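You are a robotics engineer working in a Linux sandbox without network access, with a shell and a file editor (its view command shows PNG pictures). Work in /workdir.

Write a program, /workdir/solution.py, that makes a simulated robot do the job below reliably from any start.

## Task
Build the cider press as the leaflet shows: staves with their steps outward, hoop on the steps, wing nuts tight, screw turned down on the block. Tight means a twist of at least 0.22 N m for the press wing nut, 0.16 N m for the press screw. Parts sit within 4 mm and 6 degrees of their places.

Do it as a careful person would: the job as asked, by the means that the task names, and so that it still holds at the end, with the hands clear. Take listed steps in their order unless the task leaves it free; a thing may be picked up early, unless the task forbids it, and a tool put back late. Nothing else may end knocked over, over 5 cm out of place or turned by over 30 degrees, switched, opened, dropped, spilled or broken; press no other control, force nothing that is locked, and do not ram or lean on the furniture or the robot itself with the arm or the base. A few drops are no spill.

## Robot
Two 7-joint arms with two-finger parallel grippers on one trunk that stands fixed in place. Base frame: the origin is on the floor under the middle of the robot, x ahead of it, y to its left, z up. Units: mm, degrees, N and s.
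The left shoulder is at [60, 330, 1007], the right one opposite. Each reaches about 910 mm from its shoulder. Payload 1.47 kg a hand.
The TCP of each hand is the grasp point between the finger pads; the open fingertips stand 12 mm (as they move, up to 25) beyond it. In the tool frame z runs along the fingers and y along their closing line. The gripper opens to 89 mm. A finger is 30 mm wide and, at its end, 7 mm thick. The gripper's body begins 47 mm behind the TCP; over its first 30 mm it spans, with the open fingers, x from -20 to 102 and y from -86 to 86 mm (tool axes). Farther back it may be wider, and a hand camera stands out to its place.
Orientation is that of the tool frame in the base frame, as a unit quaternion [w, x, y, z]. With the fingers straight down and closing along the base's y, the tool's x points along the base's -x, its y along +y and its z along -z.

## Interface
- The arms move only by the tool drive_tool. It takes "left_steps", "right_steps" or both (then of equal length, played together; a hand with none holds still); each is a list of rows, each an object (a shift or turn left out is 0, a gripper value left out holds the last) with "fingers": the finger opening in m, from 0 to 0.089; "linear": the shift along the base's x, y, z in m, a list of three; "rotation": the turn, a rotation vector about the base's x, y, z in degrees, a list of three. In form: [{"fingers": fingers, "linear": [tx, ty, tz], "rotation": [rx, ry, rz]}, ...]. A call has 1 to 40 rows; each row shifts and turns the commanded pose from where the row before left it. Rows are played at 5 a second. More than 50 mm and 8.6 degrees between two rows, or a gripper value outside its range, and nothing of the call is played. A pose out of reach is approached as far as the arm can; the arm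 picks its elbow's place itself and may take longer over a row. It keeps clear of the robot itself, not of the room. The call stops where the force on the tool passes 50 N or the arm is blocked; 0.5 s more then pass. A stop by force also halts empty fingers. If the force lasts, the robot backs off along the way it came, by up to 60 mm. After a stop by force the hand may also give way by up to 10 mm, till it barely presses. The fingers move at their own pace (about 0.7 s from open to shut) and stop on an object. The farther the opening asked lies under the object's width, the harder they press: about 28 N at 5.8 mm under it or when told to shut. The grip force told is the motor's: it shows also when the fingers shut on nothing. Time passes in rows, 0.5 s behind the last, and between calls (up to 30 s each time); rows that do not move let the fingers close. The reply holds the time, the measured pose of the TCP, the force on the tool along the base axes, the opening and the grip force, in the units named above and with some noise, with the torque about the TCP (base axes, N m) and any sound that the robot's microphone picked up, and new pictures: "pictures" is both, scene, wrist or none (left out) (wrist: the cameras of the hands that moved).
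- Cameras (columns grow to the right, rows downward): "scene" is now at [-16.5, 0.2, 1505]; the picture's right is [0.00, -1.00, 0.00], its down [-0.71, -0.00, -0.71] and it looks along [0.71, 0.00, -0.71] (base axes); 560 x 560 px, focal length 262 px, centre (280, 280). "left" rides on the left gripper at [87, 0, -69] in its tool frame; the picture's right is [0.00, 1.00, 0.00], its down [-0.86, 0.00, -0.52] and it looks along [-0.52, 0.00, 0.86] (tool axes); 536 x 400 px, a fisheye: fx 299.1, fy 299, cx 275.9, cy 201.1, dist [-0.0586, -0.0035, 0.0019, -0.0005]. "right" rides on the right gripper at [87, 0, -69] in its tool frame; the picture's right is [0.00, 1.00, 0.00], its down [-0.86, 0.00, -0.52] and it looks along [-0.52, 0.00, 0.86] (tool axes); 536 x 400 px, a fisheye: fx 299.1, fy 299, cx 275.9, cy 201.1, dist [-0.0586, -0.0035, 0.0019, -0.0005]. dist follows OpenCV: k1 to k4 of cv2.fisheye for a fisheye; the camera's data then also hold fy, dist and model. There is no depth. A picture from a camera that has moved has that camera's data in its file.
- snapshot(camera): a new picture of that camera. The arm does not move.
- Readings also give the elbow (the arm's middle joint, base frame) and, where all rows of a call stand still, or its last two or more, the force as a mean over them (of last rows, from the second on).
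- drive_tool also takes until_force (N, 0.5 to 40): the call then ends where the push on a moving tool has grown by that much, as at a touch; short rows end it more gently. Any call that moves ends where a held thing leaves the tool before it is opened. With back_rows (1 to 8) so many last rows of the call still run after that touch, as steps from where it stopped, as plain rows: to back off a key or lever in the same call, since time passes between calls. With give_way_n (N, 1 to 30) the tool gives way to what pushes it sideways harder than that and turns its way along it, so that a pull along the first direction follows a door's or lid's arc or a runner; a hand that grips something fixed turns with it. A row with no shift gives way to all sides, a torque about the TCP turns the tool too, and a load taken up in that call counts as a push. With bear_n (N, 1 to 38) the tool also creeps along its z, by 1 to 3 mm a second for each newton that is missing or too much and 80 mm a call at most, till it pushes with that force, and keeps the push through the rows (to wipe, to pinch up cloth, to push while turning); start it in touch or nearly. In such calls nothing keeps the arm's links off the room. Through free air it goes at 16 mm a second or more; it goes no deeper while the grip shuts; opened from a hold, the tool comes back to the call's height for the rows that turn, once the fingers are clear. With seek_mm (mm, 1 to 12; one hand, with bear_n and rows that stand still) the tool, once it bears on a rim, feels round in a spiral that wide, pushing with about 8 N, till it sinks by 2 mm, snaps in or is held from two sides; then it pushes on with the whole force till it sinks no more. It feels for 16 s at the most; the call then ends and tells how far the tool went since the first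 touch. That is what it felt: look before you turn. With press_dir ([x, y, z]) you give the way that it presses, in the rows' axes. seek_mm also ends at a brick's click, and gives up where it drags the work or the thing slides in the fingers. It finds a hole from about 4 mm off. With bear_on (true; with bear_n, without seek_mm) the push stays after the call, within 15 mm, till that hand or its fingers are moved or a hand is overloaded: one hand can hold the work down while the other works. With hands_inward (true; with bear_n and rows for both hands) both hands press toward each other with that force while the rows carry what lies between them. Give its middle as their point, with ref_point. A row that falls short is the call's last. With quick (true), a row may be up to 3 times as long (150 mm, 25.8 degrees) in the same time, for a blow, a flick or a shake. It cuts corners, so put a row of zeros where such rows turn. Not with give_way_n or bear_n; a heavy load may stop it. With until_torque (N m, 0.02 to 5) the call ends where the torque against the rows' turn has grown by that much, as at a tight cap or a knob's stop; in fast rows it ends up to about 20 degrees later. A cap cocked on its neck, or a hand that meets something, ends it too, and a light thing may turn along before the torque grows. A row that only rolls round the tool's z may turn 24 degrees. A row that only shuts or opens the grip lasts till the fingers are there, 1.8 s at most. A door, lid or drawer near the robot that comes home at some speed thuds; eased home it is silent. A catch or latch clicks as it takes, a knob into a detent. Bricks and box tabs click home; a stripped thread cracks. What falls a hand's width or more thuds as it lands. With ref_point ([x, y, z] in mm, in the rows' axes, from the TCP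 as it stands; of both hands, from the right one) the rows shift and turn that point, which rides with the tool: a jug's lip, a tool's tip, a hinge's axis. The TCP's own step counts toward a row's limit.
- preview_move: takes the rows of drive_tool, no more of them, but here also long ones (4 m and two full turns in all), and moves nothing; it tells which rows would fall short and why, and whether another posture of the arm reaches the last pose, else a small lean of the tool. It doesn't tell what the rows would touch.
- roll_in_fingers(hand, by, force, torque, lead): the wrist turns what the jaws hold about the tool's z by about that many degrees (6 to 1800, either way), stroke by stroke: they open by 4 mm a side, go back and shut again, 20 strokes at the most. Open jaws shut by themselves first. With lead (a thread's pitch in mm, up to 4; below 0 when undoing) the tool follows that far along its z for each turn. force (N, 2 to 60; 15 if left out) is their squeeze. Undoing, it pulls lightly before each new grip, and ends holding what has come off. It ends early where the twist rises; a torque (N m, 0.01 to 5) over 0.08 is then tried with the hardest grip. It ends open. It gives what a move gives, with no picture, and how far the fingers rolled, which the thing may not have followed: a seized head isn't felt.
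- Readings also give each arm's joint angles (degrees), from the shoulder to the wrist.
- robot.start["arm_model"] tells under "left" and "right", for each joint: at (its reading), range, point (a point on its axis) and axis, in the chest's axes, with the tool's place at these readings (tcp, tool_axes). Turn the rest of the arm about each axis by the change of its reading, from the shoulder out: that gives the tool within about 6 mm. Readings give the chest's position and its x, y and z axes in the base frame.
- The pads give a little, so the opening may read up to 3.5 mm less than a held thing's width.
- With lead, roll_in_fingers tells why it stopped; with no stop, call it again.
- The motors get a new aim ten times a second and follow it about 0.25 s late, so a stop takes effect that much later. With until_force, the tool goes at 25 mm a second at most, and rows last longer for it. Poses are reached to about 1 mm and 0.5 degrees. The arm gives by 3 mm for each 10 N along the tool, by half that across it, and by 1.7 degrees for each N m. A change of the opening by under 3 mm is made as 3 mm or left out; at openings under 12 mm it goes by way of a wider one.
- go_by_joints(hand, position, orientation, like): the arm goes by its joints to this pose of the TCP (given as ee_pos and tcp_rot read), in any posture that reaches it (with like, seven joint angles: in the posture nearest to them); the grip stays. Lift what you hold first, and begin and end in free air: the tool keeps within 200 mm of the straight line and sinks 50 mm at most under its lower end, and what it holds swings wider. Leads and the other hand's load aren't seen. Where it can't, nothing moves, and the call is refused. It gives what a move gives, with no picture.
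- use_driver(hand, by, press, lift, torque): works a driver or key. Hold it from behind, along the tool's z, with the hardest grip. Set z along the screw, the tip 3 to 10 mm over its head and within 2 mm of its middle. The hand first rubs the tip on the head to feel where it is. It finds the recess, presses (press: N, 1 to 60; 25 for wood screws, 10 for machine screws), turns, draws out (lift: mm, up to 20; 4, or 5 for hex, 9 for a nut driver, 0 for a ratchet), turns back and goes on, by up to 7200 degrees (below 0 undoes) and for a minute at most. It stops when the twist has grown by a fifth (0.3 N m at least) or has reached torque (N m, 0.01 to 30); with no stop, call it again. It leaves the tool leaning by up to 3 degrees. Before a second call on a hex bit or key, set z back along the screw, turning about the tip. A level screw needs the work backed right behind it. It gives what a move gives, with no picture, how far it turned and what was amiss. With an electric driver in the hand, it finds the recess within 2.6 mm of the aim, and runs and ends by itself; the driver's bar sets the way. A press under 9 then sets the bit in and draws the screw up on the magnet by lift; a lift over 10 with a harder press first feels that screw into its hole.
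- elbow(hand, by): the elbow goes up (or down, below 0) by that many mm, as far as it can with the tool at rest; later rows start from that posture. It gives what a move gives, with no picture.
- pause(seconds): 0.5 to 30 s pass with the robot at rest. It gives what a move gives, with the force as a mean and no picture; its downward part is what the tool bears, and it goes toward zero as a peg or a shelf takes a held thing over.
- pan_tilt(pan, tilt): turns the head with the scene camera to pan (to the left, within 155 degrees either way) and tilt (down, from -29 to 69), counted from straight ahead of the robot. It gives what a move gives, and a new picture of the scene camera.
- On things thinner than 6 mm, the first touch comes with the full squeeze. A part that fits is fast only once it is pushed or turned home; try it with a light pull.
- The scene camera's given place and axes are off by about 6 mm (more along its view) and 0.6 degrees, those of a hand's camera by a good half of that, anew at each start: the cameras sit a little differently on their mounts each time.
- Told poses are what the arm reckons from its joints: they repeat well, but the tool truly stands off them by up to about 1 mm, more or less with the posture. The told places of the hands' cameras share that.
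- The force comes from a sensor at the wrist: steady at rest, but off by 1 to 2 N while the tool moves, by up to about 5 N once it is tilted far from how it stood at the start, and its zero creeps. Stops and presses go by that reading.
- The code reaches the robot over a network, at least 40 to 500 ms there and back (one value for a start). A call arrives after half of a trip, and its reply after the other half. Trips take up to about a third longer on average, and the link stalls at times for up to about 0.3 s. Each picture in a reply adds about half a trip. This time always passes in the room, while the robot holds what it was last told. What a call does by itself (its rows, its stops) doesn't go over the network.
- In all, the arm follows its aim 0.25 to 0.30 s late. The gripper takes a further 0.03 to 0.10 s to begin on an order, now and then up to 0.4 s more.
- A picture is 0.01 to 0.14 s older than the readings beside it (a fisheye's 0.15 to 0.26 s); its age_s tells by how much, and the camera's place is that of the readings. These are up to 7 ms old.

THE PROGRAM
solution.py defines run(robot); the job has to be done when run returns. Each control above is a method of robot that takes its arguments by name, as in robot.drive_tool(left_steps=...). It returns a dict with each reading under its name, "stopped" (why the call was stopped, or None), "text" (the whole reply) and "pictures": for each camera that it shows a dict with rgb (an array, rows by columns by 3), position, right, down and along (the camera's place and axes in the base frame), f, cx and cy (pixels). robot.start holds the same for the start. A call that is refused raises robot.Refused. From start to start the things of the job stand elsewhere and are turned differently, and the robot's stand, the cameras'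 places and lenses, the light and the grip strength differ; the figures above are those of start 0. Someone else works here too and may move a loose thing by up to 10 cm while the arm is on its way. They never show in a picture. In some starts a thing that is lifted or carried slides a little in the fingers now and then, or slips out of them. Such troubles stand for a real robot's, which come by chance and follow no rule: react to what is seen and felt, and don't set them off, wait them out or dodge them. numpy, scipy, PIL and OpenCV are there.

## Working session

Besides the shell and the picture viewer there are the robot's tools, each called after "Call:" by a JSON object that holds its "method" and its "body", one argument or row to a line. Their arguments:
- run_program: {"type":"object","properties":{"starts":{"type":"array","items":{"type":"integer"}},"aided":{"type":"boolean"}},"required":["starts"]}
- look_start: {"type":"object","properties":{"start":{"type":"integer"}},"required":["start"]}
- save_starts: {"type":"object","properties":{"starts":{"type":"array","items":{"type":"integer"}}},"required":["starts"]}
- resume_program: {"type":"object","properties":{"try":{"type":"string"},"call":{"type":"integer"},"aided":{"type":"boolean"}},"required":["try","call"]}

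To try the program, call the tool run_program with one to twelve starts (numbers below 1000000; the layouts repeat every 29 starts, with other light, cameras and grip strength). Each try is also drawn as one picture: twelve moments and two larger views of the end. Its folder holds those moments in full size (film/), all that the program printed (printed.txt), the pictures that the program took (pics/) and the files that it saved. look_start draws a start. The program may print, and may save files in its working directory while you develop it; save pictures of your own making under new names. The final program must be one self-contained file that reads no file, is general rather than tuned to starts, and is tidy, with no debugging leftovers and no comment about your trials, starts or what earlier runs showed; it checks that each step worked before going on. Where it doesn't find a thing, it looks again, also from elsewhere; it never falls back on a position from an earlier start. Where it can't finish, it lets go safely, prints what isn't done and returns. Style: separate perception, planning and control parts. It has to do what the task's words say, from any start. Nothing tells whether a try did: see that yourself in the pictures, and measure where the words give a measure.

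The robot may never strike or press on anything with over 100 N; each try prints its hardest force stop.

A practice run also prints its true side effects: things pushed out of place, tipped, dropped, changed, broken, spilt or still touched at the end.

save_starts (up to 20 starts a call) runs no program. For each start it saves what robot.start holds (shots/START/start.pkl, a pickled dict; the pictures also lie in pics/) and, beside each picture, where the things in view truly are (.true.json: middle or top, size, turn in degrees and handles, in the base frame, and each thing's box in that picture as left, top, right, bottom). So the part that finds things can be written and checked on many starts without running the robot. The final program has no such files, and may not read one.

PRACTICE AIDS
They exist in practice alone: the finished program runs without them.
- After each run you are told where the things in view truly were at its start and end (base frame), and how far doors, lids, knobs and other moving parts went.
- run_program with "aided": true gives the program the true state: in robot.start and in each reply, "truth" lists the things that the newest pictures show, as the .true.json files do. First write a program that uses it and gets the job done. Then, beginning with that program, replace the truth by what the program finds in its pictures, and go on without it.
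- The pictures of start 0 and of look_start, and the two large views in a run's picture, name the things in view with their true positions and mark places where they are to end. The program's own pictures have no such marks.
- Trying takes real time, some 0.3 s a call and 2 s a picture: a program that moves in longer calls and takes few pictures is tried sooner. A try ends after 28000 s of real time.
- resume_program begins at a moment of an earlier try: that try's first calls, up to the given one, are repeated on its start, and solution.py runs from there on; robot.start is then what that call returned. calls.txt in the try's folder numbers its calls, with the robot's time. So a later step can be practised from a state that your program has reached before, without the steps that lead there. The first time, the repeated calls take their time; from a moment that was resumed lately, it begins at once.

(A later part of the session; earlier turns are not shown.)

```bash
cd /workdir && cat src/c_camera.py src/d_calibrate.py
```

```text
# ======================================================================================
# Perception: pictures, and fitting a shape's edges to them
# ======================================================================================

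GAMMA = 2.2
WORK_AREA = ((470, 1010), (-600, 600))      # the stretch of x and y that the arms can work in


class Mount:
    """What is learnt about one camera: its error of place and its colour cast."""

    def __init__(self):
        self.told = np.eye(4)       # the camera in the tool frame, as the robot tells it
        self.error = np.eye(4)      # the true camera in the frame of the told one
        self.table = None           # the table's colour


class Picture:
    """One picture with its lens and its place."""

    def __init__(self, data, mount, opening=None):
        self.light = cv2.GaussianBlur((np.asarray(data['rgb'], np.float32) / 255) ** GAMMA, (0, 0), 0.6)
        self.lights = [self.light]
        self.mount, self.opening = mount, opening
        self.told = shift(*data['position'])
        axes = np.column_stack([data['right'], data['down'], data['along']])
        self.told[:3, :3] = Rotation.from_matrix(axes).as_matrix()
        self.focal = np.array([data['f'], data.get('fy', data['f'])])
        self.centre = np.array([data['cx'], data['cy']])
        self.fisheye = data.get('dist') if data.get('model') == 'fisheye' else None
        self.size = np.array(self.light.shape[1::-1])
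        self._colours = None

    @property
    def pose(self):
        return self.told @ self.mount.error

    @property
    def tool(self):
        return self.told @ inverse(self.mount.told)

    def steadied(self, other):
        """The picture with only those edges that another has at the same pixels: what rides with the hand."""
        picture = copy.copy(self)
        picture.lights = [self.light, other.light]
        return picture

    def lens(self, points):
        """Pixels of points that are given in the camera's frame."""
        if self.fisheye is None:
            return points[..., :2] / np.maximum(points[..., 2:], 1) * self.focal + self.centre
        off = np.hypot(points[..., 0], points[..., 1]) + 1e-9
        angle = np.minimum(np.arctan2(off, points[..., 2]), 1.5)
        bent = angle * np.polyval([*self.fisheye[::-1], 1], angle ** 2)
        return points[..., :2] * (bent / off)[..., None] * self.focal + self.centre

    def project(self, points):
        return self.lens(carry(inverse(self.pose), points))

    def rays(self, pixels):
        """Unit rays through pixels, in the camera's frame."""
        flat = (pixels - self.centre) / self.focal
        bent = np.linalg.norm(flat, axis=-1, keepdims=True) + 1e-9
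        angle = np.arctan(bent) if self.fisheye is None else bent
        for _ in range(0 if self.fisheye is None else 6):
            angle = bent / np.polyval([*self.fisheye[::-1], 1], angle ** 2)
        return np.concatenate([flat / bent * np.sin(angle), np.cos(angle)], -1)

    def shows(self, pixels, border=4):
        inside = ((pixels > border) & (pixels < self.size - 1 - border)).all(-1)
        return inside if self.fisheye is None else inside & (np.linalg.norm(pixels - self.size / 2, axis=-1) < 285)

    def hand(self):
        """The camera's own gripper, as a (shape, pose) in the way of its view."""
        return [] if self.opening is None else [(gripper(self.opening), self.tool)]

    def tints(self):
        """Per pixel: the log ratios of red and blue to green, and the log brightness."""
        logs = np.log(self.light + 0.004) / GAMMA
        return np.dstack([logs[..., 0] - logs[..., 1], logs[..., 2] - logs[..., 1], logs.mean(-1)])

    def free(self, blockers=()):
        """Per pixel: 1 where neither the hand nor one of the blockers covers the view."""
        pace = 4
        grid = np.stack(np.meshgrid(*[np.arange(0.0, n + pace, pace) for n in self.size]), -1)
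        rays = self.rays(grid).reshape(-1, 3)
        free = self.shows(grid, -2 * pace).ravel()
        for shape, pose in [*self.hand(), *blockers]:
            back = inverse(pose) @ self.pose
            free[free] = np.isinf(shape.hit(back[:3, 3], rays[free] @ back[:3, :3].T)[0])
        free = cv2.erode(free.reshape(grid.shape[:2]).astype(np.float32), np.ones((3, 3)))
        return np.kron(free, np.ones((pace, pace), np.float32))[pace // 2:, pace // 2:][:self.size[1], :self.size[0]]

    def colours(self):
        """How much each pixel looks like each stuff, from 0 to 1."""
        if self._colours is None:
            red, blue, bright = np.moveaxis(self.tints() - np.float32([*self.mount.table, 0]), -1, 0)
            table = ramp(np.hypot(red, 0.7 * blue), 0.1, 0.05)
            around = [cv2.resize(cv2.GaussianBlur(cv2.resize(a, None, fx=0.25, fy=0.25, interpolation=cv2.INTER_AREA),
                                                  (0, 0), 10), tuple(self.size))
                      for a in ((table + 1e-3) * bright, table + 1e-3)]
            bright = bright - around[0] / around[1]
            painted = ramp(red + 1.3 * blue, 0.3, 0.5) * ramp(red, 0.35, 0.55)
            warm = ramp(red, 0.1, 0.2) * ramp(blue - 0.15 * red, -0.07, -0.2) * (1 - painted)
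            plain = (1 - warm) * (1 - painted)
            grey = np.clip(red + blue, 0, 0.4)
            dark = np.maximum(ramp(0.8 * grey - bright, 0.6, 0.9), ramp(grey, 0.1, 0.2) * ramp(bright, 0.1, -0.1))
            steel = np.maximum(ramp(bright + 0.7 * grey, 0.3, 0.5), 0.7 * ramp(grey, 0.1, 0.2))
            self._colours = {'table': table, 'print': 1 - table, 'wood': warm, 'brass': warm, 'red': painted,
                             'dark': plain * dark, 'steel': plain * steel}
        return self._colours


def ramp(value, none, full):
    return np.clip((value - none) / (full - none), 0, 1)


def sample(image, pixels):
    pixels = pixels.astype(np.float32)
    return cv2.remap(image, pixels[..., 0], pixels[..., 1], cv2.INTER_LINEAR, borderMode=cv2.BORDER_REPLICATE)


class Outline:
    """The edges of a shape that one picture should show, and where they are found in it."""
    PACE = 0.5

    def __init__(self, picture, shape, pose, blockers=(), spacing=2.5):
        self.picture = picture
        local = inverse(picture.pose) @ pose
        eye = inverse(local)[:3, 3]
        points, along = shape.edges(eye, spacing * np.linalg.norm(eye - shape.middle) / picture.focal[0])
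        self.points, self.along = points, along
        pixels, normal, length = self.project(local)
        far = np.linalg.norm(points - eye, axis=1)
        rays = picture.rays(np.vstack([pixels + k * normal for k in (0, -0.7, 0.7, -2.5, 2.5)]))
        count = len(points)
        depth, stuff = (a.reshape(3, count) for a in shape.hit(eye, rays[:3 * count] @ local[:3, :3]))
        depth = np.minimum(depth, 1e5)
        crease = np.abs(depth[1] + depth[2] - 2 * far) > 0.25 * far / picture.focal[0]
        crease = depth[1:].max(0) == 1e5 if shape.plain else crease | (stuff[1] != stuff[2])
        keep = (depth[0] > far - 0.5) & crease & picture.shows(pixels)
        share = np.minimum(length * far / picture.focal[0], 1)      # an edge seen end on counts for less
        keep &= np.diff(np.floor(np.cumsum(share)), prepend=0) > 0
        for other, other_pose in blockers:
            back = inverse(other_pose) @ picture.pose
            hidden = other.hit(back[:3, 3], rays[3 * count:] @ back[:3, :3].T)[0].reshape(2, count)
            keep &= hidden.min(0) > far - 6
        self.keep = keep
        self.points, self.along = points[keep], along[keep]
        self.found = self.normal = np.zeros((keep.sum(), 2))
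        self.strength = np.zeros(keep.sum())

    def project(self, local):
        """Pixels, edge normals and pixels per mm of edge, for a pose in the camera's frame."""
        pixels = self.picture.lens(carry(local, self.points))
        run = (self.picture.lens(carry(local, self.points + 0.1 * self.along)) - pixels) / 0.1
        length = np.linalg.norm(run, axis=1) + 1e-9
        return pixels, run[:, ::-1] * [1, -1] / length[:, None], length

    def scan(self, local, reach):
        """Colour contrast along each edge normal, out to `reach` pixels either way."""
        self.found, self.normal, _ = self.project(local)
        steps = np.arange(-reach - 0.5, reach + 0.51, self.PACE)
        lines = self.found[:, None] + steps[:, None] * self.normal[:, None]
        run = self.normal[:, None, ::-1] * [1, -1]
        contrasts = []
        for image in self.picture.lights:
            light = sum(sample(image, lines + k * run) for k in (-1, 0, 1)) / 3
            slope = np.linalg.norm(light[:, 2:] - light[:, :-2], axis=-1)
            contrasts.append(slope * 100 / GAMMA / (light.mean((1, 2))[:, None] + 0.15 ** GAMMA * 2))
        return np.min(contrasts, axis=0)

    def match(self, local, reach):
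        """Moves each edge point onto the clearest edge near it."""
        slope = self.scan(local, reach)
        steps = np.arange(-reach, reach + 0.01, self.PACE)[1:-1]
        before, here, after = slope[:, :-2], slope[:, 1:-1], slope[:, 2:]
        peak = (here > before) & (here >= after)
        best = (peak * np.sqrt(here) * np.exp(-1.5 * (steps / reach) ** 2)).argmax(1)
        before, here, after, peak = (a[np.arange(len(best)), best] for a in (before, here, after, peak))
        fine = np.clip((before - after) / np.minimum(2 * (before - 2 * here + after), -1e-6), -1, 1)
        self.found = self.found + (steps[best] + self.PACE * fine)[:, None] * self.normal
        self.strength = peak * np.clip((here - 3) / 9, 0, 1)

    def misses(self, local):
        return ((self.picture.lens(carry(local, self.points)) - self.found) * self.normal).sum(1)


class Fit:
    """Finds the numbers x for which outlines lie best on their pictures' edges.

    place(x) gives each outline's pose in its camera's frame, and spread is how far from 0
    each number is expected to lie.
    """

    def __init__(self, outlines, place, spread):
        self.used = [k for k, outline in enumerate(outlines) if len(outline.points) > 3]
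        self.outlines, self.place = outlines, place
        self.spread = np.array(spread, float)
        self.x, self.error = np.zeros(len(spread)), self.spread
        self.support = self.count = 0

    def each(self, x):
        poses = self.place(x)
        return [(self.outlines[k], poses[k]) for k in self.used]

    def misses(self, x):
        return np.concatenate([outline.misses(pose) for outline, pose in self.each(x)])

    def slopes(self):
        here = self.misses(self.x)
        return here, np.column_stack([(self.misses(self.x + 0.01 * unit) - here) / 0.01
                                      for unit in np.eye(len(self.x))])

    def search(self, reach=14):
        """Tries many values within the spread for the one with most contrast under the edges."""
        if self.used:
            contrast = np.vstack([outline.scan(pose, reach) for outline, pose in self.each(self.x)])
            contrast = np.sqrt(np.minimum(contrast, 30))
            slopes = self.slopes()[1]
            some = np.arange(0, len(slopes), 1 + len(slopes) // 400)
            dice, best = np.random.default_rng(0), np.zeros(len(self.x))
            for share in (1.0, 0.3):
                tries = np.vstack([best, best + dice.normal(size=(2500, len(best))) * self.spread * share])
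                at = np.rint((tries @ slopes[some].T + reach) / Outline.PACE).astype(int)
                score = contrast[some, np.clip(at, 0, contrast.shape[1] - 1)].mean(1)
                best = tries[(score - 0.02 * ((tries / self.spread) ** 2).sum(1)).argmax()]
            self.x = self.x + best
        return self

    def settle(self, reaches=(3, 2.5, 2, 2)):
        """Robust least squares; a reach of 0 keeps the edges that were matched before."""
        for reach in reaches if self.used else ():
            for outline, pose in self.each(self.x) if reach else ():
                outline.match(pose, reach)
            strength = np.concatenate([self.outlines[k].strength for k in self.used])
            misses, slopes = self.slopes()
            step = np.zeros(len(self.x))
            for scale in (2.0, 1.0, 0.6, 0.6):
                weight = strength / (1 + ((misses + slopes @ step) / scale) ** 2)
                normal = slopes.T @ (slopes * weight[:, None]) + np.diag(self.spread ** -2)
                step = -np.linalg.solve(normal, slopes.T @ (weight * misses) + self.x / self.spread ** 2)
            self.x = self.x + step
            self.error = np.sqrt(np.diag(np.linalg.inv(normal)))
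            self.count = len(strength)
            self.support = np.mean(strength * (np.abs(misses + slopes @ step) < 0.9))
        return self


def learn_table_colour(pictures, height):
    """Most of the table top is bare, so its commonest tint is its own."""
    spots = np.array([[x, y, height] for x in np.arange(*WORK_AREA[0], 8) for y in np.arange(*WORK_AREA[1], 8)])
    for mount in {id(p.mount): p.mount for p in pictures}.values():
        views = [(p, p.project(spots)) for p in pictures if p.mount is mount]
        tints = [sample(p.tints()[..., :2], pixels[None])[0] for p, pixels in views]
        seen = [p.shows(pixels) & (sample(p.free(), pixels[None])[0] > 0.5) for p, pixels in views]
        weight = np.concatenate([(1 / np.maximum(sum(seen), 1))[shown] for shown in seen])
        tints = np.vstack([tint[shown] for tint, shown in zip(tints, seen)])
        near = np.linalg.norm(tints[::len(tints) // 200, None] - tints, axis=-1) < 0.06
        mount.table = np.median(tints[near[(near @ weight).argmax()]], axis=0)


def small_move(x):
    return shift(*x[:3]) @ spin(*x[3:6])


def calibrate(pictures, press):
    """Finds the hand cameras' errors of place, and with them the true pose of the press.

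    Each picture shows the press, which stands still, and the fingers, which ride with the camera.
    """
    mounts = list({id(p.mount): p.mount for p in pictures}.values())
    on_press, on_hand = [], []
    for picture in pictures:
        back = inverse(picture.pose)
        for group, shape, pose, blockers, spread, enough in (
                (on_press, PRESS, press, picture.hand(), [4, 4, 4, 0.4, 0.4, 0.4], 200),
                (on_hand, fingers(picture.opening), picture.tool, [], [3, 3, 3, 0.05, 0.05, 0.05], 60)):
            outline = Outline(picture, shape, pose, blockers)
            fit = Fit([outline], lambda x: [back @ nudged(pose, x)], spread).search(reach=28).settle()
            if fit.support > 0.6 and fit.count > enough:
                group.append(outline)
    if any(sum(o.picture.mount is mount for o in group) < 2 for mount in mounts for group in (on_press, on_hand)):
        return None

    def unpack(x):
        errors = {id(m): small_move(x[4 + 6 * k:]) for k, m in enumerate(mounts)}
        return nudged(press, np.r_[x[:3], 0, 0, x[3]]), errors, x[4 + 6 * len(mounts):].reshape(-1, 3)

    def place(x):
        pose, errors, wobble = unpack(x)
        return ([inverse(moved(o.picture.told, w) @ errors[id(o.picture.mount)]) @ pose
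                 for o, w in zip(on_press, wobble)]
                + [inverse(o.picture.mount.told @ errors[id(o.picture.mount)]) for o in on_hand])

    spread = [30, 30, 30, 10] + [5, 5, 5, 0.6, 0.6, 0.6] * len(mounts) + [0.15] * 3 * len(on_press)
    fit = Fit(on_press + on_hand, place, spread).settle((0, 0, 0, 0))
    pose, errors, _ = unpack(fit.x)
    for mount in mounts:
        mount.error = errors[id(mount)]
    return pose
```

```bash
cd /workdir && cat src/e_search.py src/f_bench.py
```

```text
# ======================================================================================
# Perception: finding things
# ======================================================================================

def agreement(pictures, shape, pose, blockers):
    """How well the pictures show the shape's colours where it would be, from 0 to 1."""
    points = carry(pose, shape.skin(round(2 + shape.size / 12)))
    values = [np.zeros(1)]
    for picture in pictures:
        pixels, eye = picture.project(points), picture.pose[:3, 3]
        rays = (points - eye) / np.linalg.norm(points - eye, axis=1, keepdims=True)
        hits = [other.hit(carry(inverse(at), eye), rays @ at[:3, :3])
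                for other, at in [(shape, pose), *picture.hand(), *blockers]]
        depth, stuff = hits[0]
        shown = picture.shows(pixels) & (depth <= np.min([hit[0] for hit in hits], axis=0))
        values += [sample(image, pixels[None])[0][shown & (stuff == name)] for name, image in picture.colours().items()]
    return np.concatenate(values).mean()


class Sighting:
    """A shape's pose, improved from a guess by fitting its edges to pictures.

    The spread tells how far off the guess may be: three shifts and three turns along `axes`.
    """

    def __init__(self, pictures, shape, guess, spread, blockers, axes=np.eye(4)):
        axes = shift(*carry(guess, shape.middle) - axes[:3, 3]) @ axes
        spread, self.pose = np.array(spread, float), guess
        backs = [inverse(picture.pose) @ axes for picture in pictures]
        near = min(np.linalg.norm(back[:3, 3]) for back in backs)
        reach = np.clip(2.5 * 300 / near * (spread[:3].max() + np.radians(spread[3:].max()) * shape.size), 4, 40)
        for first in (True, False):
            start = inverse(axes) @ self.pose
            outlines = [Outline(picture, shape, self.pose, [*picture.hand(), *blockers]) for picture in pictures]
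            fit = Fit(outlines, lambda x: [back @ small_move(x) @ start for back in backs], spread)
            fit.search(round(reach)).settle() if first else fit.settle((2, 2))
            self.pose = axes @ small_move(fit.x) @ start
        self.support, self.count, self.error = fit.support, fit.count, fit.error
        self.agreement = agreement(pictures, shape, self.pose, blockers)
        self.quality = self.support * self.agreement * min(1, self.count / 20)


def probes(shape, rest, cell):
    """Points that tell a resting shape from what is round it: rows of x, y, z and weight for each stuff."""
    half = np.ceil((shape.size + np.linalg.norm(carry(rest, shape.middle)[:2])) / cell) + 6
    side = np.arange(-half, half + 1) * cell
    spots = np.stack(np.meshgrid(side, side, [0.0]), -1).reshape(-1, 3)
    sky = 1e5 * UP
    depth, stuff = shape.hit(carry(inverse(rest), sky), (spots - sky) / sky[2] @ rest[:3, :3])
    inside = np.isfinite(depth)
    storey = max(10, 4 * cell)
    spots[inside, 2] = storey * np.round((sky[2] - depth[inside]) / storey)
    away, nearest = distance_transform_edt(~inside.reshape(len(side), -1), return_indices=True)
    spots[:, 2] = spots[:, 2].reshape(away.shape)[tuple(nearest)].ravel()
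    band = (away.ravel() > 1) & (away.ravel() < 4.5)
    names = [name for name in sorted(set(stuff[inside]) - {None})]
    share = {name: np.mean(stuff[inside] == name) for name in names}
    found = {name: np.column_stack([spots, (stuff == name) / inside.sum()])[inside & (stuff == name)] for name in names}
    main = max(share, key=share.get)
    found[main] = np.vstack([found[main], np.column_stack([spots, band / -band.sum()])[band]])
    return found


def overhead(pictures, masks, grid, stuff):
    """How much each of the points in a grid looks like a stuff; near and steep views count most."""
    total, weights = 0.0, 1e-3
    for picture, mask in zip(pictures, masks):
        pixels, line = picture.project(grid), picture.pose[:3, 3] - grid
        weight = sample(mask, pixels) * picture.shows(pixels) * (300 * line[..., 2] / (line ** 2).sum(-1)) ** 4
        total, weights = total + weight * sample(picture.colours()[stuff], pixels), weights + weight
    return np.float32(total / weights)


def proposals(pictures, shape, rest, area, blockers, count):
    """The likeliest poses for a shape that lies as in `rest`, but anywhere in the area and turned any way."""
    cell = np.clip(shape.size / 25, 1.5, 5)
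    marks = probes(shape, shift(z=-rest[2, 3]) @ rest, cell)
    half = int(max(np.linalg.norm(rows[:, :2], axis=1).max() for rows in marks.values()) / cell) + 2
    xs, ys = (np.arange(low - half * cell, high + half * cell, cell) for low, high in area)
    grid = np.stack(np.meshgrid(xs, ys, [rest[2, 3]], indexing='ij'), -1)[:, :, 0]
    masks = [picture.free(blockers) for picture in pictures]
    layers = [(overhead(pictures, masks, grid + z * UP, stuff), rows[rows[:, 2] == z])
              for stuff, rows in marks.items() for z in np.unique(rows[:, 2])
              if np.abs(rows[rows[:, 2] == z, 3]).sum() > 0.03]
    turns = np.arange(0, shape.period, 7.5)
    scores = np.zeros((len(turns), len(xs) - 2 * half, len(ys) - 2 * half), np.float32)
    for score, turn in zip(scores, turns):
        for image, rows in layers:
            kernel = np.zeros((2 * half + 1, 2 * half + 1), np.float32)
            at = np.rint(carry(spin(z=turn), rows[:, :3]) / cell).astype(int) + half
            np.add.at(kernel, (at[:, 0], at[:, 1]), rows[:, 3])
            score += cv2.matchTemplate(image, kernel, cv2.TM_CCORR)
    found = []
    for _ in range(count):
        k, i, j = np.unravel_index(scores.argmax(), scores.shape)
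        found.append((scores[k, i, j], shift(xs[i + half], ys[j + half]) @ spin(z=turns[k]) @ rest))
        alike = np.abs(wrap(turns - turns[k], shape.period)) < 25
        scores[alike, max(i - 4, 0):i + 5, max(j - 4, 0):j + 5] = -1
    return found


# ======================================================================================
# Perception: what stands where
# ======================================================================================

STANDING = (4, 4, 0.01, 0.01, 0.01, 4)      # spread of a guess for a thing that stands on the table
SURE = 0.2                                  # least quality of a sighting that is believed


class Trouble(Exception):
    """A step did not go as planned."""


class Thing:
    def __init__(self, shape, pose, holder=None):
        self.shape, self.pose, self.holder = shape, pose, holder
        self.fitted = False

    @property
    def middle(self):
        return carry(self.pose, self.shape.middle)


def joined(group):
    """The shape of things together, in the frame of the first."""
    if len(group) == 1:
        return group[0].shape
    back = inverse(group[0].pose)
    return Shape(*[piece for thing in group for piece in thing.shape.placed(back @ thing.pose)],
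                 period=max(thing.shape.period for thing in group))


def relocate(group, pose):
    """Moves things together so that the first comes to a pose."""
    change = pose @ inverse(group[0].pose)
    for thing in group:
        thing.pose = change @ thing.pose


class Bench:
    """The table and all that is known to be on it."""

    def __init__(self, press):
        self.press = Thing(PRESS, press)
        self.height = press[2, 3]
        self.things = [self.press]

    def loose(self, shape):
        return [thing for thing in self.things if thing.shape is shape and not thing.fitted]

    def group(self, thing):
        """The things that move as one with this: a holder and all that stands in it, the holder first."""
        holder = thing.holder or thing
        return [holder] + [other for other in self.things if other.holder is holder]

    def blockers(self, *skip):
        return [(thing.shape, thing.pose) for thing in self.things if thing not in skip]

    def around(self, point, reach, skip=()):
        return [thing for thing in self.things
                if thing not in skip and np.linalg.norm(thing.middle - point) < reach + thing.shape.size]

    def apart(self, points, skip, far):
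        """How far the points stay from the things, or `far` if that is less."""
        middle = (points.min(0) + points.max(0)) / 2
        for thing in self.around(middle, np.linalg.norm(points.max(0) - middle) + far, skip):
            far = thing.shape.gap(carry(inverse(thing.pose), points), far)
        return far

    def room(self, shape, pose, skip=(), far=50.0, step=7.0):
        """How far a shape at a pose stays from the table and from the things."""
        points = carry(pose, shape.skin(step))
        return self.apart(points, skip, min(far, points[:, 2].min() - self.height))

    def fine_room(self, shape, pose, skip=(), far=12.0):
        """The same, exact enough for fingers that reach in between parts."""
        least = self.room(shape, pose, skip, far, 3.0)
        for thing in self.around(pose[:3, 3], 80, skip) if least > 0 else ():
            least = shape.gap(carry(inverse(pose) @ thing.pose, thing.shape.skin()), least)
        return least

    def find(self, pictures, shape, area=WORK_AREA, rests=(np.eye(4),), count=3):
        """The best sighting of a further thing of this shape in the area, or None."""
        blockers = self.blockers()
        guesses = [guess for rest in rests
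                   for guess in proposals(pictures, shape, shift(z=self.height) @ rest, area, blockers, count)]
        guesses = sorted(guesses, key=lambda guess: -guess[0])[:count]
        sightings = [Sighting(pictures, shape, pose, STANDING, blockers) for _, pose in guesses]
        sightings = [seen for seen in sightings
                     if seen.quality > SURE and self.room(shape, seen.pose, far=0, step=4.0) > -2]
        return max(sightings, key=lambda seen: seen.quality, default=None)

    def take_stock(self, pictures, wanted):
        """Looks for each shape that is wanted, large ones first, and returns those not found."""
        missing = []
        for shape in sorted(wanted, key=lambda shape: -shape.size):
            seen = self.find(pictures, shape, count=4 if shape is FULL_RACK else 2)
            if seen is None:
                missing.append(shape)
            else:
                holder, contents = CONTENTS.get(shape, (shape, []))
                holder = Thing(holder, seen.pose)
                self.things += [holder] + [Thing(part, seen.pose @ at, holder) for part, at in contents]
        return missing


def find_press(pictures, height):
    """The pose of the press with its long side across the robot's view, or None."""
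    guesses = proposals(pictures, PRESS, shift(z=height), WORK_AREA, [], 2)
    seen = max((Sighting(pictures, PRESS, pose, (5, 5, 5, 0.01, 0.01, 3), []) for _, pose in guesses),
               key=lambda seen: seen.support)
    turn = heading(seen.pose)
    return seen.pose @ spin(z=wrap(turn, 180) - turn) if seen.support > 0.35 else None
```

```bash
cd /workdir && cat src/g_planning.py
```

```text
# ======================================================================================
# Planning: reach and routes
# ======================================================================================

SHOULDERS = {'left': np.array([60.0, 330.0, 1007.0]), 'right': np.array([60.0, -330.0, 1007.0])}
FULL_STRETCH = 641.0        # from the shoulder to the wrist
FULL_OPENING = 89.0
FREE_AREA = ((520, 760), (-560, 560))       # where things may be set down for a new grip
CAMERA_PLACE, CAMERA_AXIS = np.array([87.0, 0.0, -69.0]), np.array([-0.517, 0.0, 0.856])


def aimed(direction, tilt):
    """A tool that points down, tilted toward a direction, with its camera on that side."""
    return spin(z=direction) @ spin(y=-tilt) @ spin(x=180)


def view_of(target, distance, direction, tilt):
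    """The tool's pose from which its camera looks at a point."""
    turn = aimed(direction, tilt)
    return moved(turn, target - carry(turn, distance * CAMERA_AXIS + CAMERA_PLACE))


def stretch(side, pose):
    """Distance from the shoulder to the wrist joint, which stands off the tool's axis."""
    line = pose[:3, 3] - 247 * pose[:3, 2] - SHOULDERS[side]
    along = line @ pose[:3, 2]
    return np.hypot(along, np.linalg.norm(line - along * pose[:3, 2]) - 76)


def bearing(side, point):
    line = point[:2] - SHOULDERS[side][:2]
    return np.degrees(np.arctan2(line[1], line[0]))


def state_of(side, pose, twist=0.0):
    """A tool pose as x, y, z, the hand's direction and two numbers for its lean.

    The direction lies within half a turn of the arm's own plus the twist, so a straight line
    between two states never takes the last joint past its end.
    """
    axis = np.cross(-UP, pose[:3, 2])
    angle = np.degrees(np.arctan2(np.linalg.norm(axis), -pose[2, 2]))
    tilt = axis * angle / (np.linalg.norm(axis) + 1e-9)
    ahead = bearing(side, pose[:3, 3]) + twist
    return np.r_[pose[:3, 3], ahead + wrap(heading(spin(*-tilt) @ pose) - ahead), tilt[:2]]


def pose_of(state):
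    return shift(*state[:3]) @ spin(*state[4:]) @ aimed(state[3], 0)


def strain(side, pose):
    """What it costs an arm to hold a pose: 0 for an easy one, infinite out of reach."""
    reach, state = stretch(side, pose), state_of(side, pose)
    twist = abs(state[3] - bearing(side, state))
    if not 250 < reach < FULL_STRETCH:
        return np.inf
    return (max(0, reach - 600) / 20) ** 2 + (max(0, twist - 150) / 25) ** 2


def travel(a, b):
    """About the longest way that a point of the hand goes between two states."""
    return np.linalg.norm(b[:3] - a[:3]) + 2.0 * abs(b[3] - a[3]) + 3.5 * np.linalg.norm(b[4:] - a[4:])


def waypoints(states):
    """Poses along straight lines between states, close enough to leave no doubt about the way round."""
    return [pose_of(a + (b - a) * share) for a, b in zip(states, states[1:])
            for share in np.linspace(0, 1, int(travel(a, b) / 250) + 2)[1:]]


class Router:
    """Finds a way through free air for a hand and its load."""
    MARGIN = 13.0

    def __init__(self, bench, side, body, skip, start, goal):
        self.bench, self.side, self.body, self.skip = bench, side, body, skip
        self.start, self.goal = start, goal
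        self.nearest = min(start[0], goal[0], FREE_AREA[0][0]) - 1
        self.ends = [(end, self.room(end), stretch(side, pose_of(end))) for end in (self.start, self.goal)]

    def room(self, state):
        return self.bench.room(self.body, pose_of(state), self.skip)

    def slack(self, state):
        """Room beyond the margin, which is smaller near an end that has little room itself."""
        farthest = max(FULL_STRETCH - 8, *(end[2] + 1 for end in self.ends))
        if state[0] < self.nearest or stretch(self.side, pose_of(state)) > farthest:
            return -1
        return self.room(state) - min(self.MARGIN, *(room - 1.5 + 0.06 * travel(state, end) for end, room, _ in self.ends))

    def advance(self, a, b):
        """The state farthest toward b that a straight move from a reaches, and whether it is b."""
        length, gone, safe = travel(a, b) + 1e-6, 0.0, a
        while True:
            state = a + (b - a) * gone / length
            slack = self.slack(state)
            if slack < 0 or gone == length:
                return (safe, False) if slack < 0 else (b, True)
            safe, gone = state, min(length, gone + 4 + 0.8 * slack)

    def extend(self, tree, target):
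        """Adds a straight move toward a target to the nearest branch; gives the branch and whether it got there."""
        branch = min(tree, key=lambda way: travel(way[-1], target))
        state, there = self.advance(branch[-1], target)
        if there or travel(branch[-1], state) > 8:
            branch = branch + [state]
            tree.append(branch)
        return branch, there

    def grow(self, dice):
        """Two trees of straight moves grow from the ends, upward and toward the robot first, till they meet."""
        trees = [[[self.start]], [[self.goal]]]
        for count in range(700):
            mine, other = trees[count % 2], trees[1 - count % 2]
            scale = dice.choice([15, 40, 100])
            base = mine[dice.integers(len(mine))][-1]
            if dice.random() < 0.3:
                base = base + (other[0][0] - base) * dice.random()
            target = base + scale * (dice.normal(size=6) * [0.8, 0.8, 0.5, 0.1, 0.05, 0.05] + [-0.5, 0, 0.7, 0, 0, 0])
            known = len(mine)
            branch = self.extend(mine, target)[0]
            if len(mine) > known:
                facing, met = self.extend(other, branch[-1])
                if met:
                    return (branch + facing[-2::-1])[::1 - 2 * (count % 2)]
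        return None

    def shorten(self, way, dice):
        for _ in range(6 * (len(way) - 2)):
            k = dice.integers(1, len(way) - 1)
            if self.advance(way[k - 1], way[k + 1])[1]:
                del way[k]
                if len(way) == 2:
                    break
            else:
                share = dice.random()
                nearer = way[k] + 0.4 * (share * way[k - 1] + (1 - share) * way[k + 1] - way[k])
                if self.advance(way[k - 1], nearer)[1] and self.advance(nearer, way[k + 1])[1]:
                    way[k] = nearer
        return way

    def way(self, seed=0):
        """The corners of a free way, as states, or None."""
        if self.advance(self.start, self.goal)[1]:
            return [self.start, self.goal]
        dice = np.random.default_rng(seed)
        way = self.grow(dice)
        return way and self.shorten(way, dice)

    def poses(self, way):
        """A pose for each row: short rows where there is little room, and a rest at each corner."""
        poses = []
        for a, b in zip(way, way[1:]):
            move, share = b - a, 0.0
            longest = 1 / max(np.linalg.norm(move[:3]) / 45, (abs(move[3]) + np.linalg.norm(move[4:])) / 8, 1)
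            while share < 1:
                room = min(self.room(a + move * min(1, share + ahead)) for ahead in (0, longest))
                share = min(1, share + min(longest, (8 + room) / (travel(a, b) + 1e-6)))
                poses.append(pose_of(a + move * share))
            poses += [poses[-1]] * (1 if self.room(b) > 30 else 2)
        return poses


# ======================================================================================
# Planning: grips and moves
# ======================================================================================

class Grip:
    """A way to hold a part: the tool in the part's frame, with the fingertips' middle at a point."""

    def __init__(self, point, direction, tilt, width, opening, cost=0.0, bank=0.0):
        self.pose = shift(*point) @ spin(*bank * toward(direction)) @ aimed(direction, tilt) @ shift(z=-fingertip(width))
        self.width, self.opening, self.cost = width, opening, cost


def stave_grips():
    """By the faces or the edges of the tongue; the shallow grips are for gaps between other staves."""
    for tilt in (-40, -35, -30, -25, -20, -15, -10, 0, 10, 13, 15, 17, 20, 25, 30, 35, 40, 45):
        cost = abs(tilt - 18) / 40 + max(0, abs(tilt) - 35) / 10
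        sine, cosine, lead = abs(np.sin(np.radians(tilt))), np.cos(np.radians(tilt)), np.sign(tilt)
        for direction, less in itertools.product((-90, 90), (0, 3)):
            point = [-3, 0, STAVE_HEIGHT - min(14, 22.5 - 15 * sine) + less] + 3 * lead * toward(direction)
            yield Grip(point, direction, tilt, 8, 20, cost + less / 5)
        for direction in (0, 180):
            for depth, more in ((30, 0.7), (13, 1.5)):
                point = [-3, 0, STAVE_HEIGHT - depth + 15 * sine] + (15 * cosine - 2) * lead * toward(direction)
                yield Grip(point, direction, tilt, 28, 42, cost + more)


def hoop_grips():
    for around, side, tilt in itertools.product(range(0, 360, 10), (-1, 1), range(10, 50, 5)):
        if abs(wrap(around - 90, 180)) > 25:
            direction, sine = around + side * 90, np.sin(np.radians(tilt))
            point = 74.8 * toward(around) + (22 - 14 + 15 * sine) * UP + 8 * sine * toward(direction)
            yield Grip(point, direction, tilt, 5, 24, tilt / 30)


def block_grips():
    for direction, tilt in itertools.product(range(0, 360, 15), (25, 30, 35, 40)):
        yield Grip(6 * toward(direction) + 110 * UP, direction, tilt, 36, 60, tilt / 40)


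def beam_grips():
    """The beam's weight hangs best under a grip whose tips are a little past its middle."""
    for direction, tilt in itertools.product((-90, 90), (10, 30, 44, 46, 48, 50, 52, 54, 56)):
        for ahead in (-50, -35, -20, 0, 10, 20, 30, 45, 60):
            point = ahead * toward(direction) + (2 + 15 * np.sin(np.radians(tilt))) * UP
            yield Grip(point, direction, tilt, 36, 50, ((ahead - tilt / 5) / 15) ** 2)


def collar_grips():
    for direction, tilt in itertools.product(range(0, 360, 15), (10, 15, 20, 25)):
        point = 6 * toward(direction) + (1.6 + 15 * np.sin(np.radians(tilt))) * UP
        yield Grip(point, direction, tilt, 26, 42, tilt / 10)


def nut_grips():
    for direction, tilt in itertools.product((0, 180), (-20, -15, -8, 0, 8, 15, 20, 28)):
        yield Grip((11 + 15 * abs(np.sin(np.radians(tilt)))) * UP, direction, tilt, 4, 26, abs(tilt - 12) / 10)


def screw_grips():
    """By the hub, or by one arm of the round bar, on which the hand can also lean sideways."""
    for direction in (0, 180):
        for tilt in (20, 28, 33, 38, 45):
            yield Grip(6 * toward(direction) + 86 * UP, direction, tilt, 22, 44, tilt / 30)
        for tilt, bank in itertools.product((10, 25), (-50, -40, -30, 30, 40, 50)):
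            under = carry(spin(*bank * toward(direction)), -9 * UP)
            yield Grip(96 * UP - 27 * toward(direction) + under, direction, tilt, 13, 44, 3 + abs(bank) / 30, bank)


class Kind:
    """How the parts of one shape are handled.

    entry: how far over its seat a part first meets what guides it; drop: from how far over the
    seat it may be let go; pitch: spacing of the tries at a hole that it missed; lift: how far
    it must rise to be free of its holder; turns: the turns about its seat's z that will do.
    """

    def __init__(self, name, shape, grips, entry, pitch, drop=0, lift=25, turns=range(0, 360, 15)):
        self.name, self.shape, self.grips = name, shape, list(grips)
        self.entry, self.pitch, self.drop, self.lift, self.turns = entry, pitch, drop, lift, turns


KINDS = {kind.shape: kind for kind in (
    Kind('stave', STAVE, stave_grips(), entry=TRAY - SLOT_FLOOR, pitch=1.5, drop=14, lift=30, turns=[0]),
    Kind('hoop', HOOP, hoop_grips(), entry=STAVE_HEIGHT - STEP_HEIGHT, pitch=1.5, drop=18, turns=[0, 180]),
    Kind('block', BLOCK, block_grips(), entry=100, pitch=4),
    Kind('crossbeam', BEAM, beam_grips(), entry=POST_TOP - SHOULDER, pitch=1.2, drop=16, turns=[0, 180]),
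    Kind('collar', COLLAR, collar_grips(), entry=26, pitch=1.0),
    Kind('wing nut', NUT, nut_grips(), entry=9, pitch=0.8),
    Kind('screw', SCREW, screw_grips(), entry=31.5, pitch=1.0, lift=48))}

HOVER = 12.0        # a part waits so far over its entry while the camera checks it
APPROACH = 45.0     # the open hand waits so far over its grip


class Move:
    """One arm takes a thing with a grip and brings it to a seat, letting go `drop` over it."""

    def __init__(self, side, thing, grip, seat, entry):
        self.side, self.thing, self.grip, self.seat, self.entry = side, thing, grip, seat, entry
        self.kind = KINDS[thing.shape]
        self.drop = 0.0


def tightness(room):
    return np.inf if room < 0.8 else 4 / room


class Mover:
    """Weighs the ways to take things and to set them down, as the bench stands now."""

    def __init__(self, bench):
        self.bench = bench
        self.known = {}

    def room(self, opening, tool, skip):
        skip = skip if np.linalg.norm(skip.middle - tool[:3, 3]) < 150 else None
        key = (round(opening), id(skip), *np.round(tool[:3].ravel(), 2))
            self.known[key] = self.bench.fine_room(whole_hand(round(opening)), tool, [skip])

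    def taking(self, side, thing, grip, closely):
        """The cost of taking a thing; what the hand might touch counts only when weighed closely."""
        tool = thing.pose @ grip.pose
        cost = strain(side, tool) + strain(side, moved(tool, max(APPROACH, KINDS[thing.shape].lift) * UP))
        for opening, rise in ((grip.opening, 0), (grip.width, 0), (grip.opening, APPROACH)) if closely else ():
            if cost < np.inf:
                cost += tightness(self.room(opening, moved(tool, rise * UP), thing)) / 2
        return cost

    def setting(self, move, closely):
        """The cost of setting a thing on its seat; weighed closely, it also settles the drop."""
        tool, top = move.seat @ move.grip.pose, move.entry + HOVER
        cost = strain(move.side, moved(tool, move.kind.drop * UP)) + strain(move.side, moved(tool, top * UP))
        if cost == np.inf or not closely:
            return cost
        opening = move.grip.width + 5
        drops = np.arange(0, min(move.kind.drop, move.entry) + 1, 1.0)
        least = np.inf
        for drop in drops if self.room(opening, moved(tool, drops[-1] * UP), move.thing) > 0 else ():
            if drop / 5 < least:
                here = tightness(self.room(opening, moved(tool, drop * UP), move.thing)) + drop / 5
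                least, move.drop = min((least, move.drop), (here, drop))
        cost += least
        for rise in ((top + move.drop) / 2, top):
            if cost < np.inf:
                cost += tightness(self.room(opening, moved(tool, rise * UP), move.thing)) / 2
        return cost

    def cost(self, move, closely):
        cost = move.grip.cost + self.setting(move, closely)
        return cost if cost == np.inf else cost + self.taking(move.side, move.thing, move.grip, closely)

    def best(self, things, seats, entry, count=3):
        """The cheapest few moves that bring one of the things to one of the seats."""
        moves = []
        for side, grip in itertools.product(SHOULDERS, KINDS[things[0].shape].grips):
            taken = [(self.taking(side, thing, grip, False), thing) for thing in things]
            for seat in seats if min(cost for cost, _ in taken) < np.inf else ():
                cost = grip.cost + self.setting(Move(side, things[0], grip, seat, entry), False)
                moves += [(cost + more, Move(side, thing, grip, seat, entry)) for more, thing in taken]
        return cheapest(moves, lambda move: self.cost(move, True), count)

    def spots(self, thing):
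        """Free places on the table, nearest first."""
        spots = [shift(x, y, self.bench.height) for x in np.arange(*FREE_AREA[0], 35) for y in np.arange(*FREE_AREA[1], 40)]
        spots.sort(key=lambda spot: np.linalg.norm(spot[:2, 3] - thing.pose[:2, 3]))
        for spot, turn in itertools.product(spots, range(0, max(thing.shape.period, 90), 30)):
            pose = spot @ spin(z=turn)
            points = carry(pose, thing.shape.skin())
            if points[:, 0].min() > FREE_AREA[0][0] - 20 and self.bench.apart(points, [thing], 26) > 25:
                yield pose

    def detours(self, things, seats, entry, count=3):
        """Moves to a free spot, from which the thing can be brought to a seat with another grip."""
        thing, kind = things[0], KINDS[things[0].shape]
        finals = [Move(side, thing, grip, seat, entry) for side in SHOULDERS for grip in kind.grips for seat in seats]
        finals = cheapest([(move.grip.cost + self.setting(move, False), move) for move in finals],
                          lambda move: move.grip.cost + self.setting(move, True), 8)
        moves = []
        for spot in self.spots(thing) if finals else ():
            there = Thing(thing.shape, spot)
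            then = cheapest([(cost + self.taking(move.side, there, move.grip, False), (cost, move)) for cost, move in finals
                             if self.taking(move.side, there, move.grip, False) < 1.5],
                            lambda final: final[0] + self.taking(final[1].side, there, final[1].grip, True), 1)
            moves += [(cost + then[0][0], move) for cost, move in self.best(things, [spot], 0, 1)] if then else []
            if len(moves) >= 4 * count:
                break
        return sorted(moves, key=lambda pair: pair[0])[:count]


def cheapest(choices, true_cost, count):
    """The best few of (least cost, choice) pairs; true costs are worked out only where they can matter."""
    good = []
    for least, choice in sorted(choices, key=lambda pair: pair[0]):
        if least == np.inf or (len(good) == count and least + 1.2 >= good[-1][0]):
            break
        cost = true_cost(choice)
        if cost < np.inf:
            good = sorted(good + [(cost, choice)], key=lambda pair: pair[0])[:count]
    return good
```

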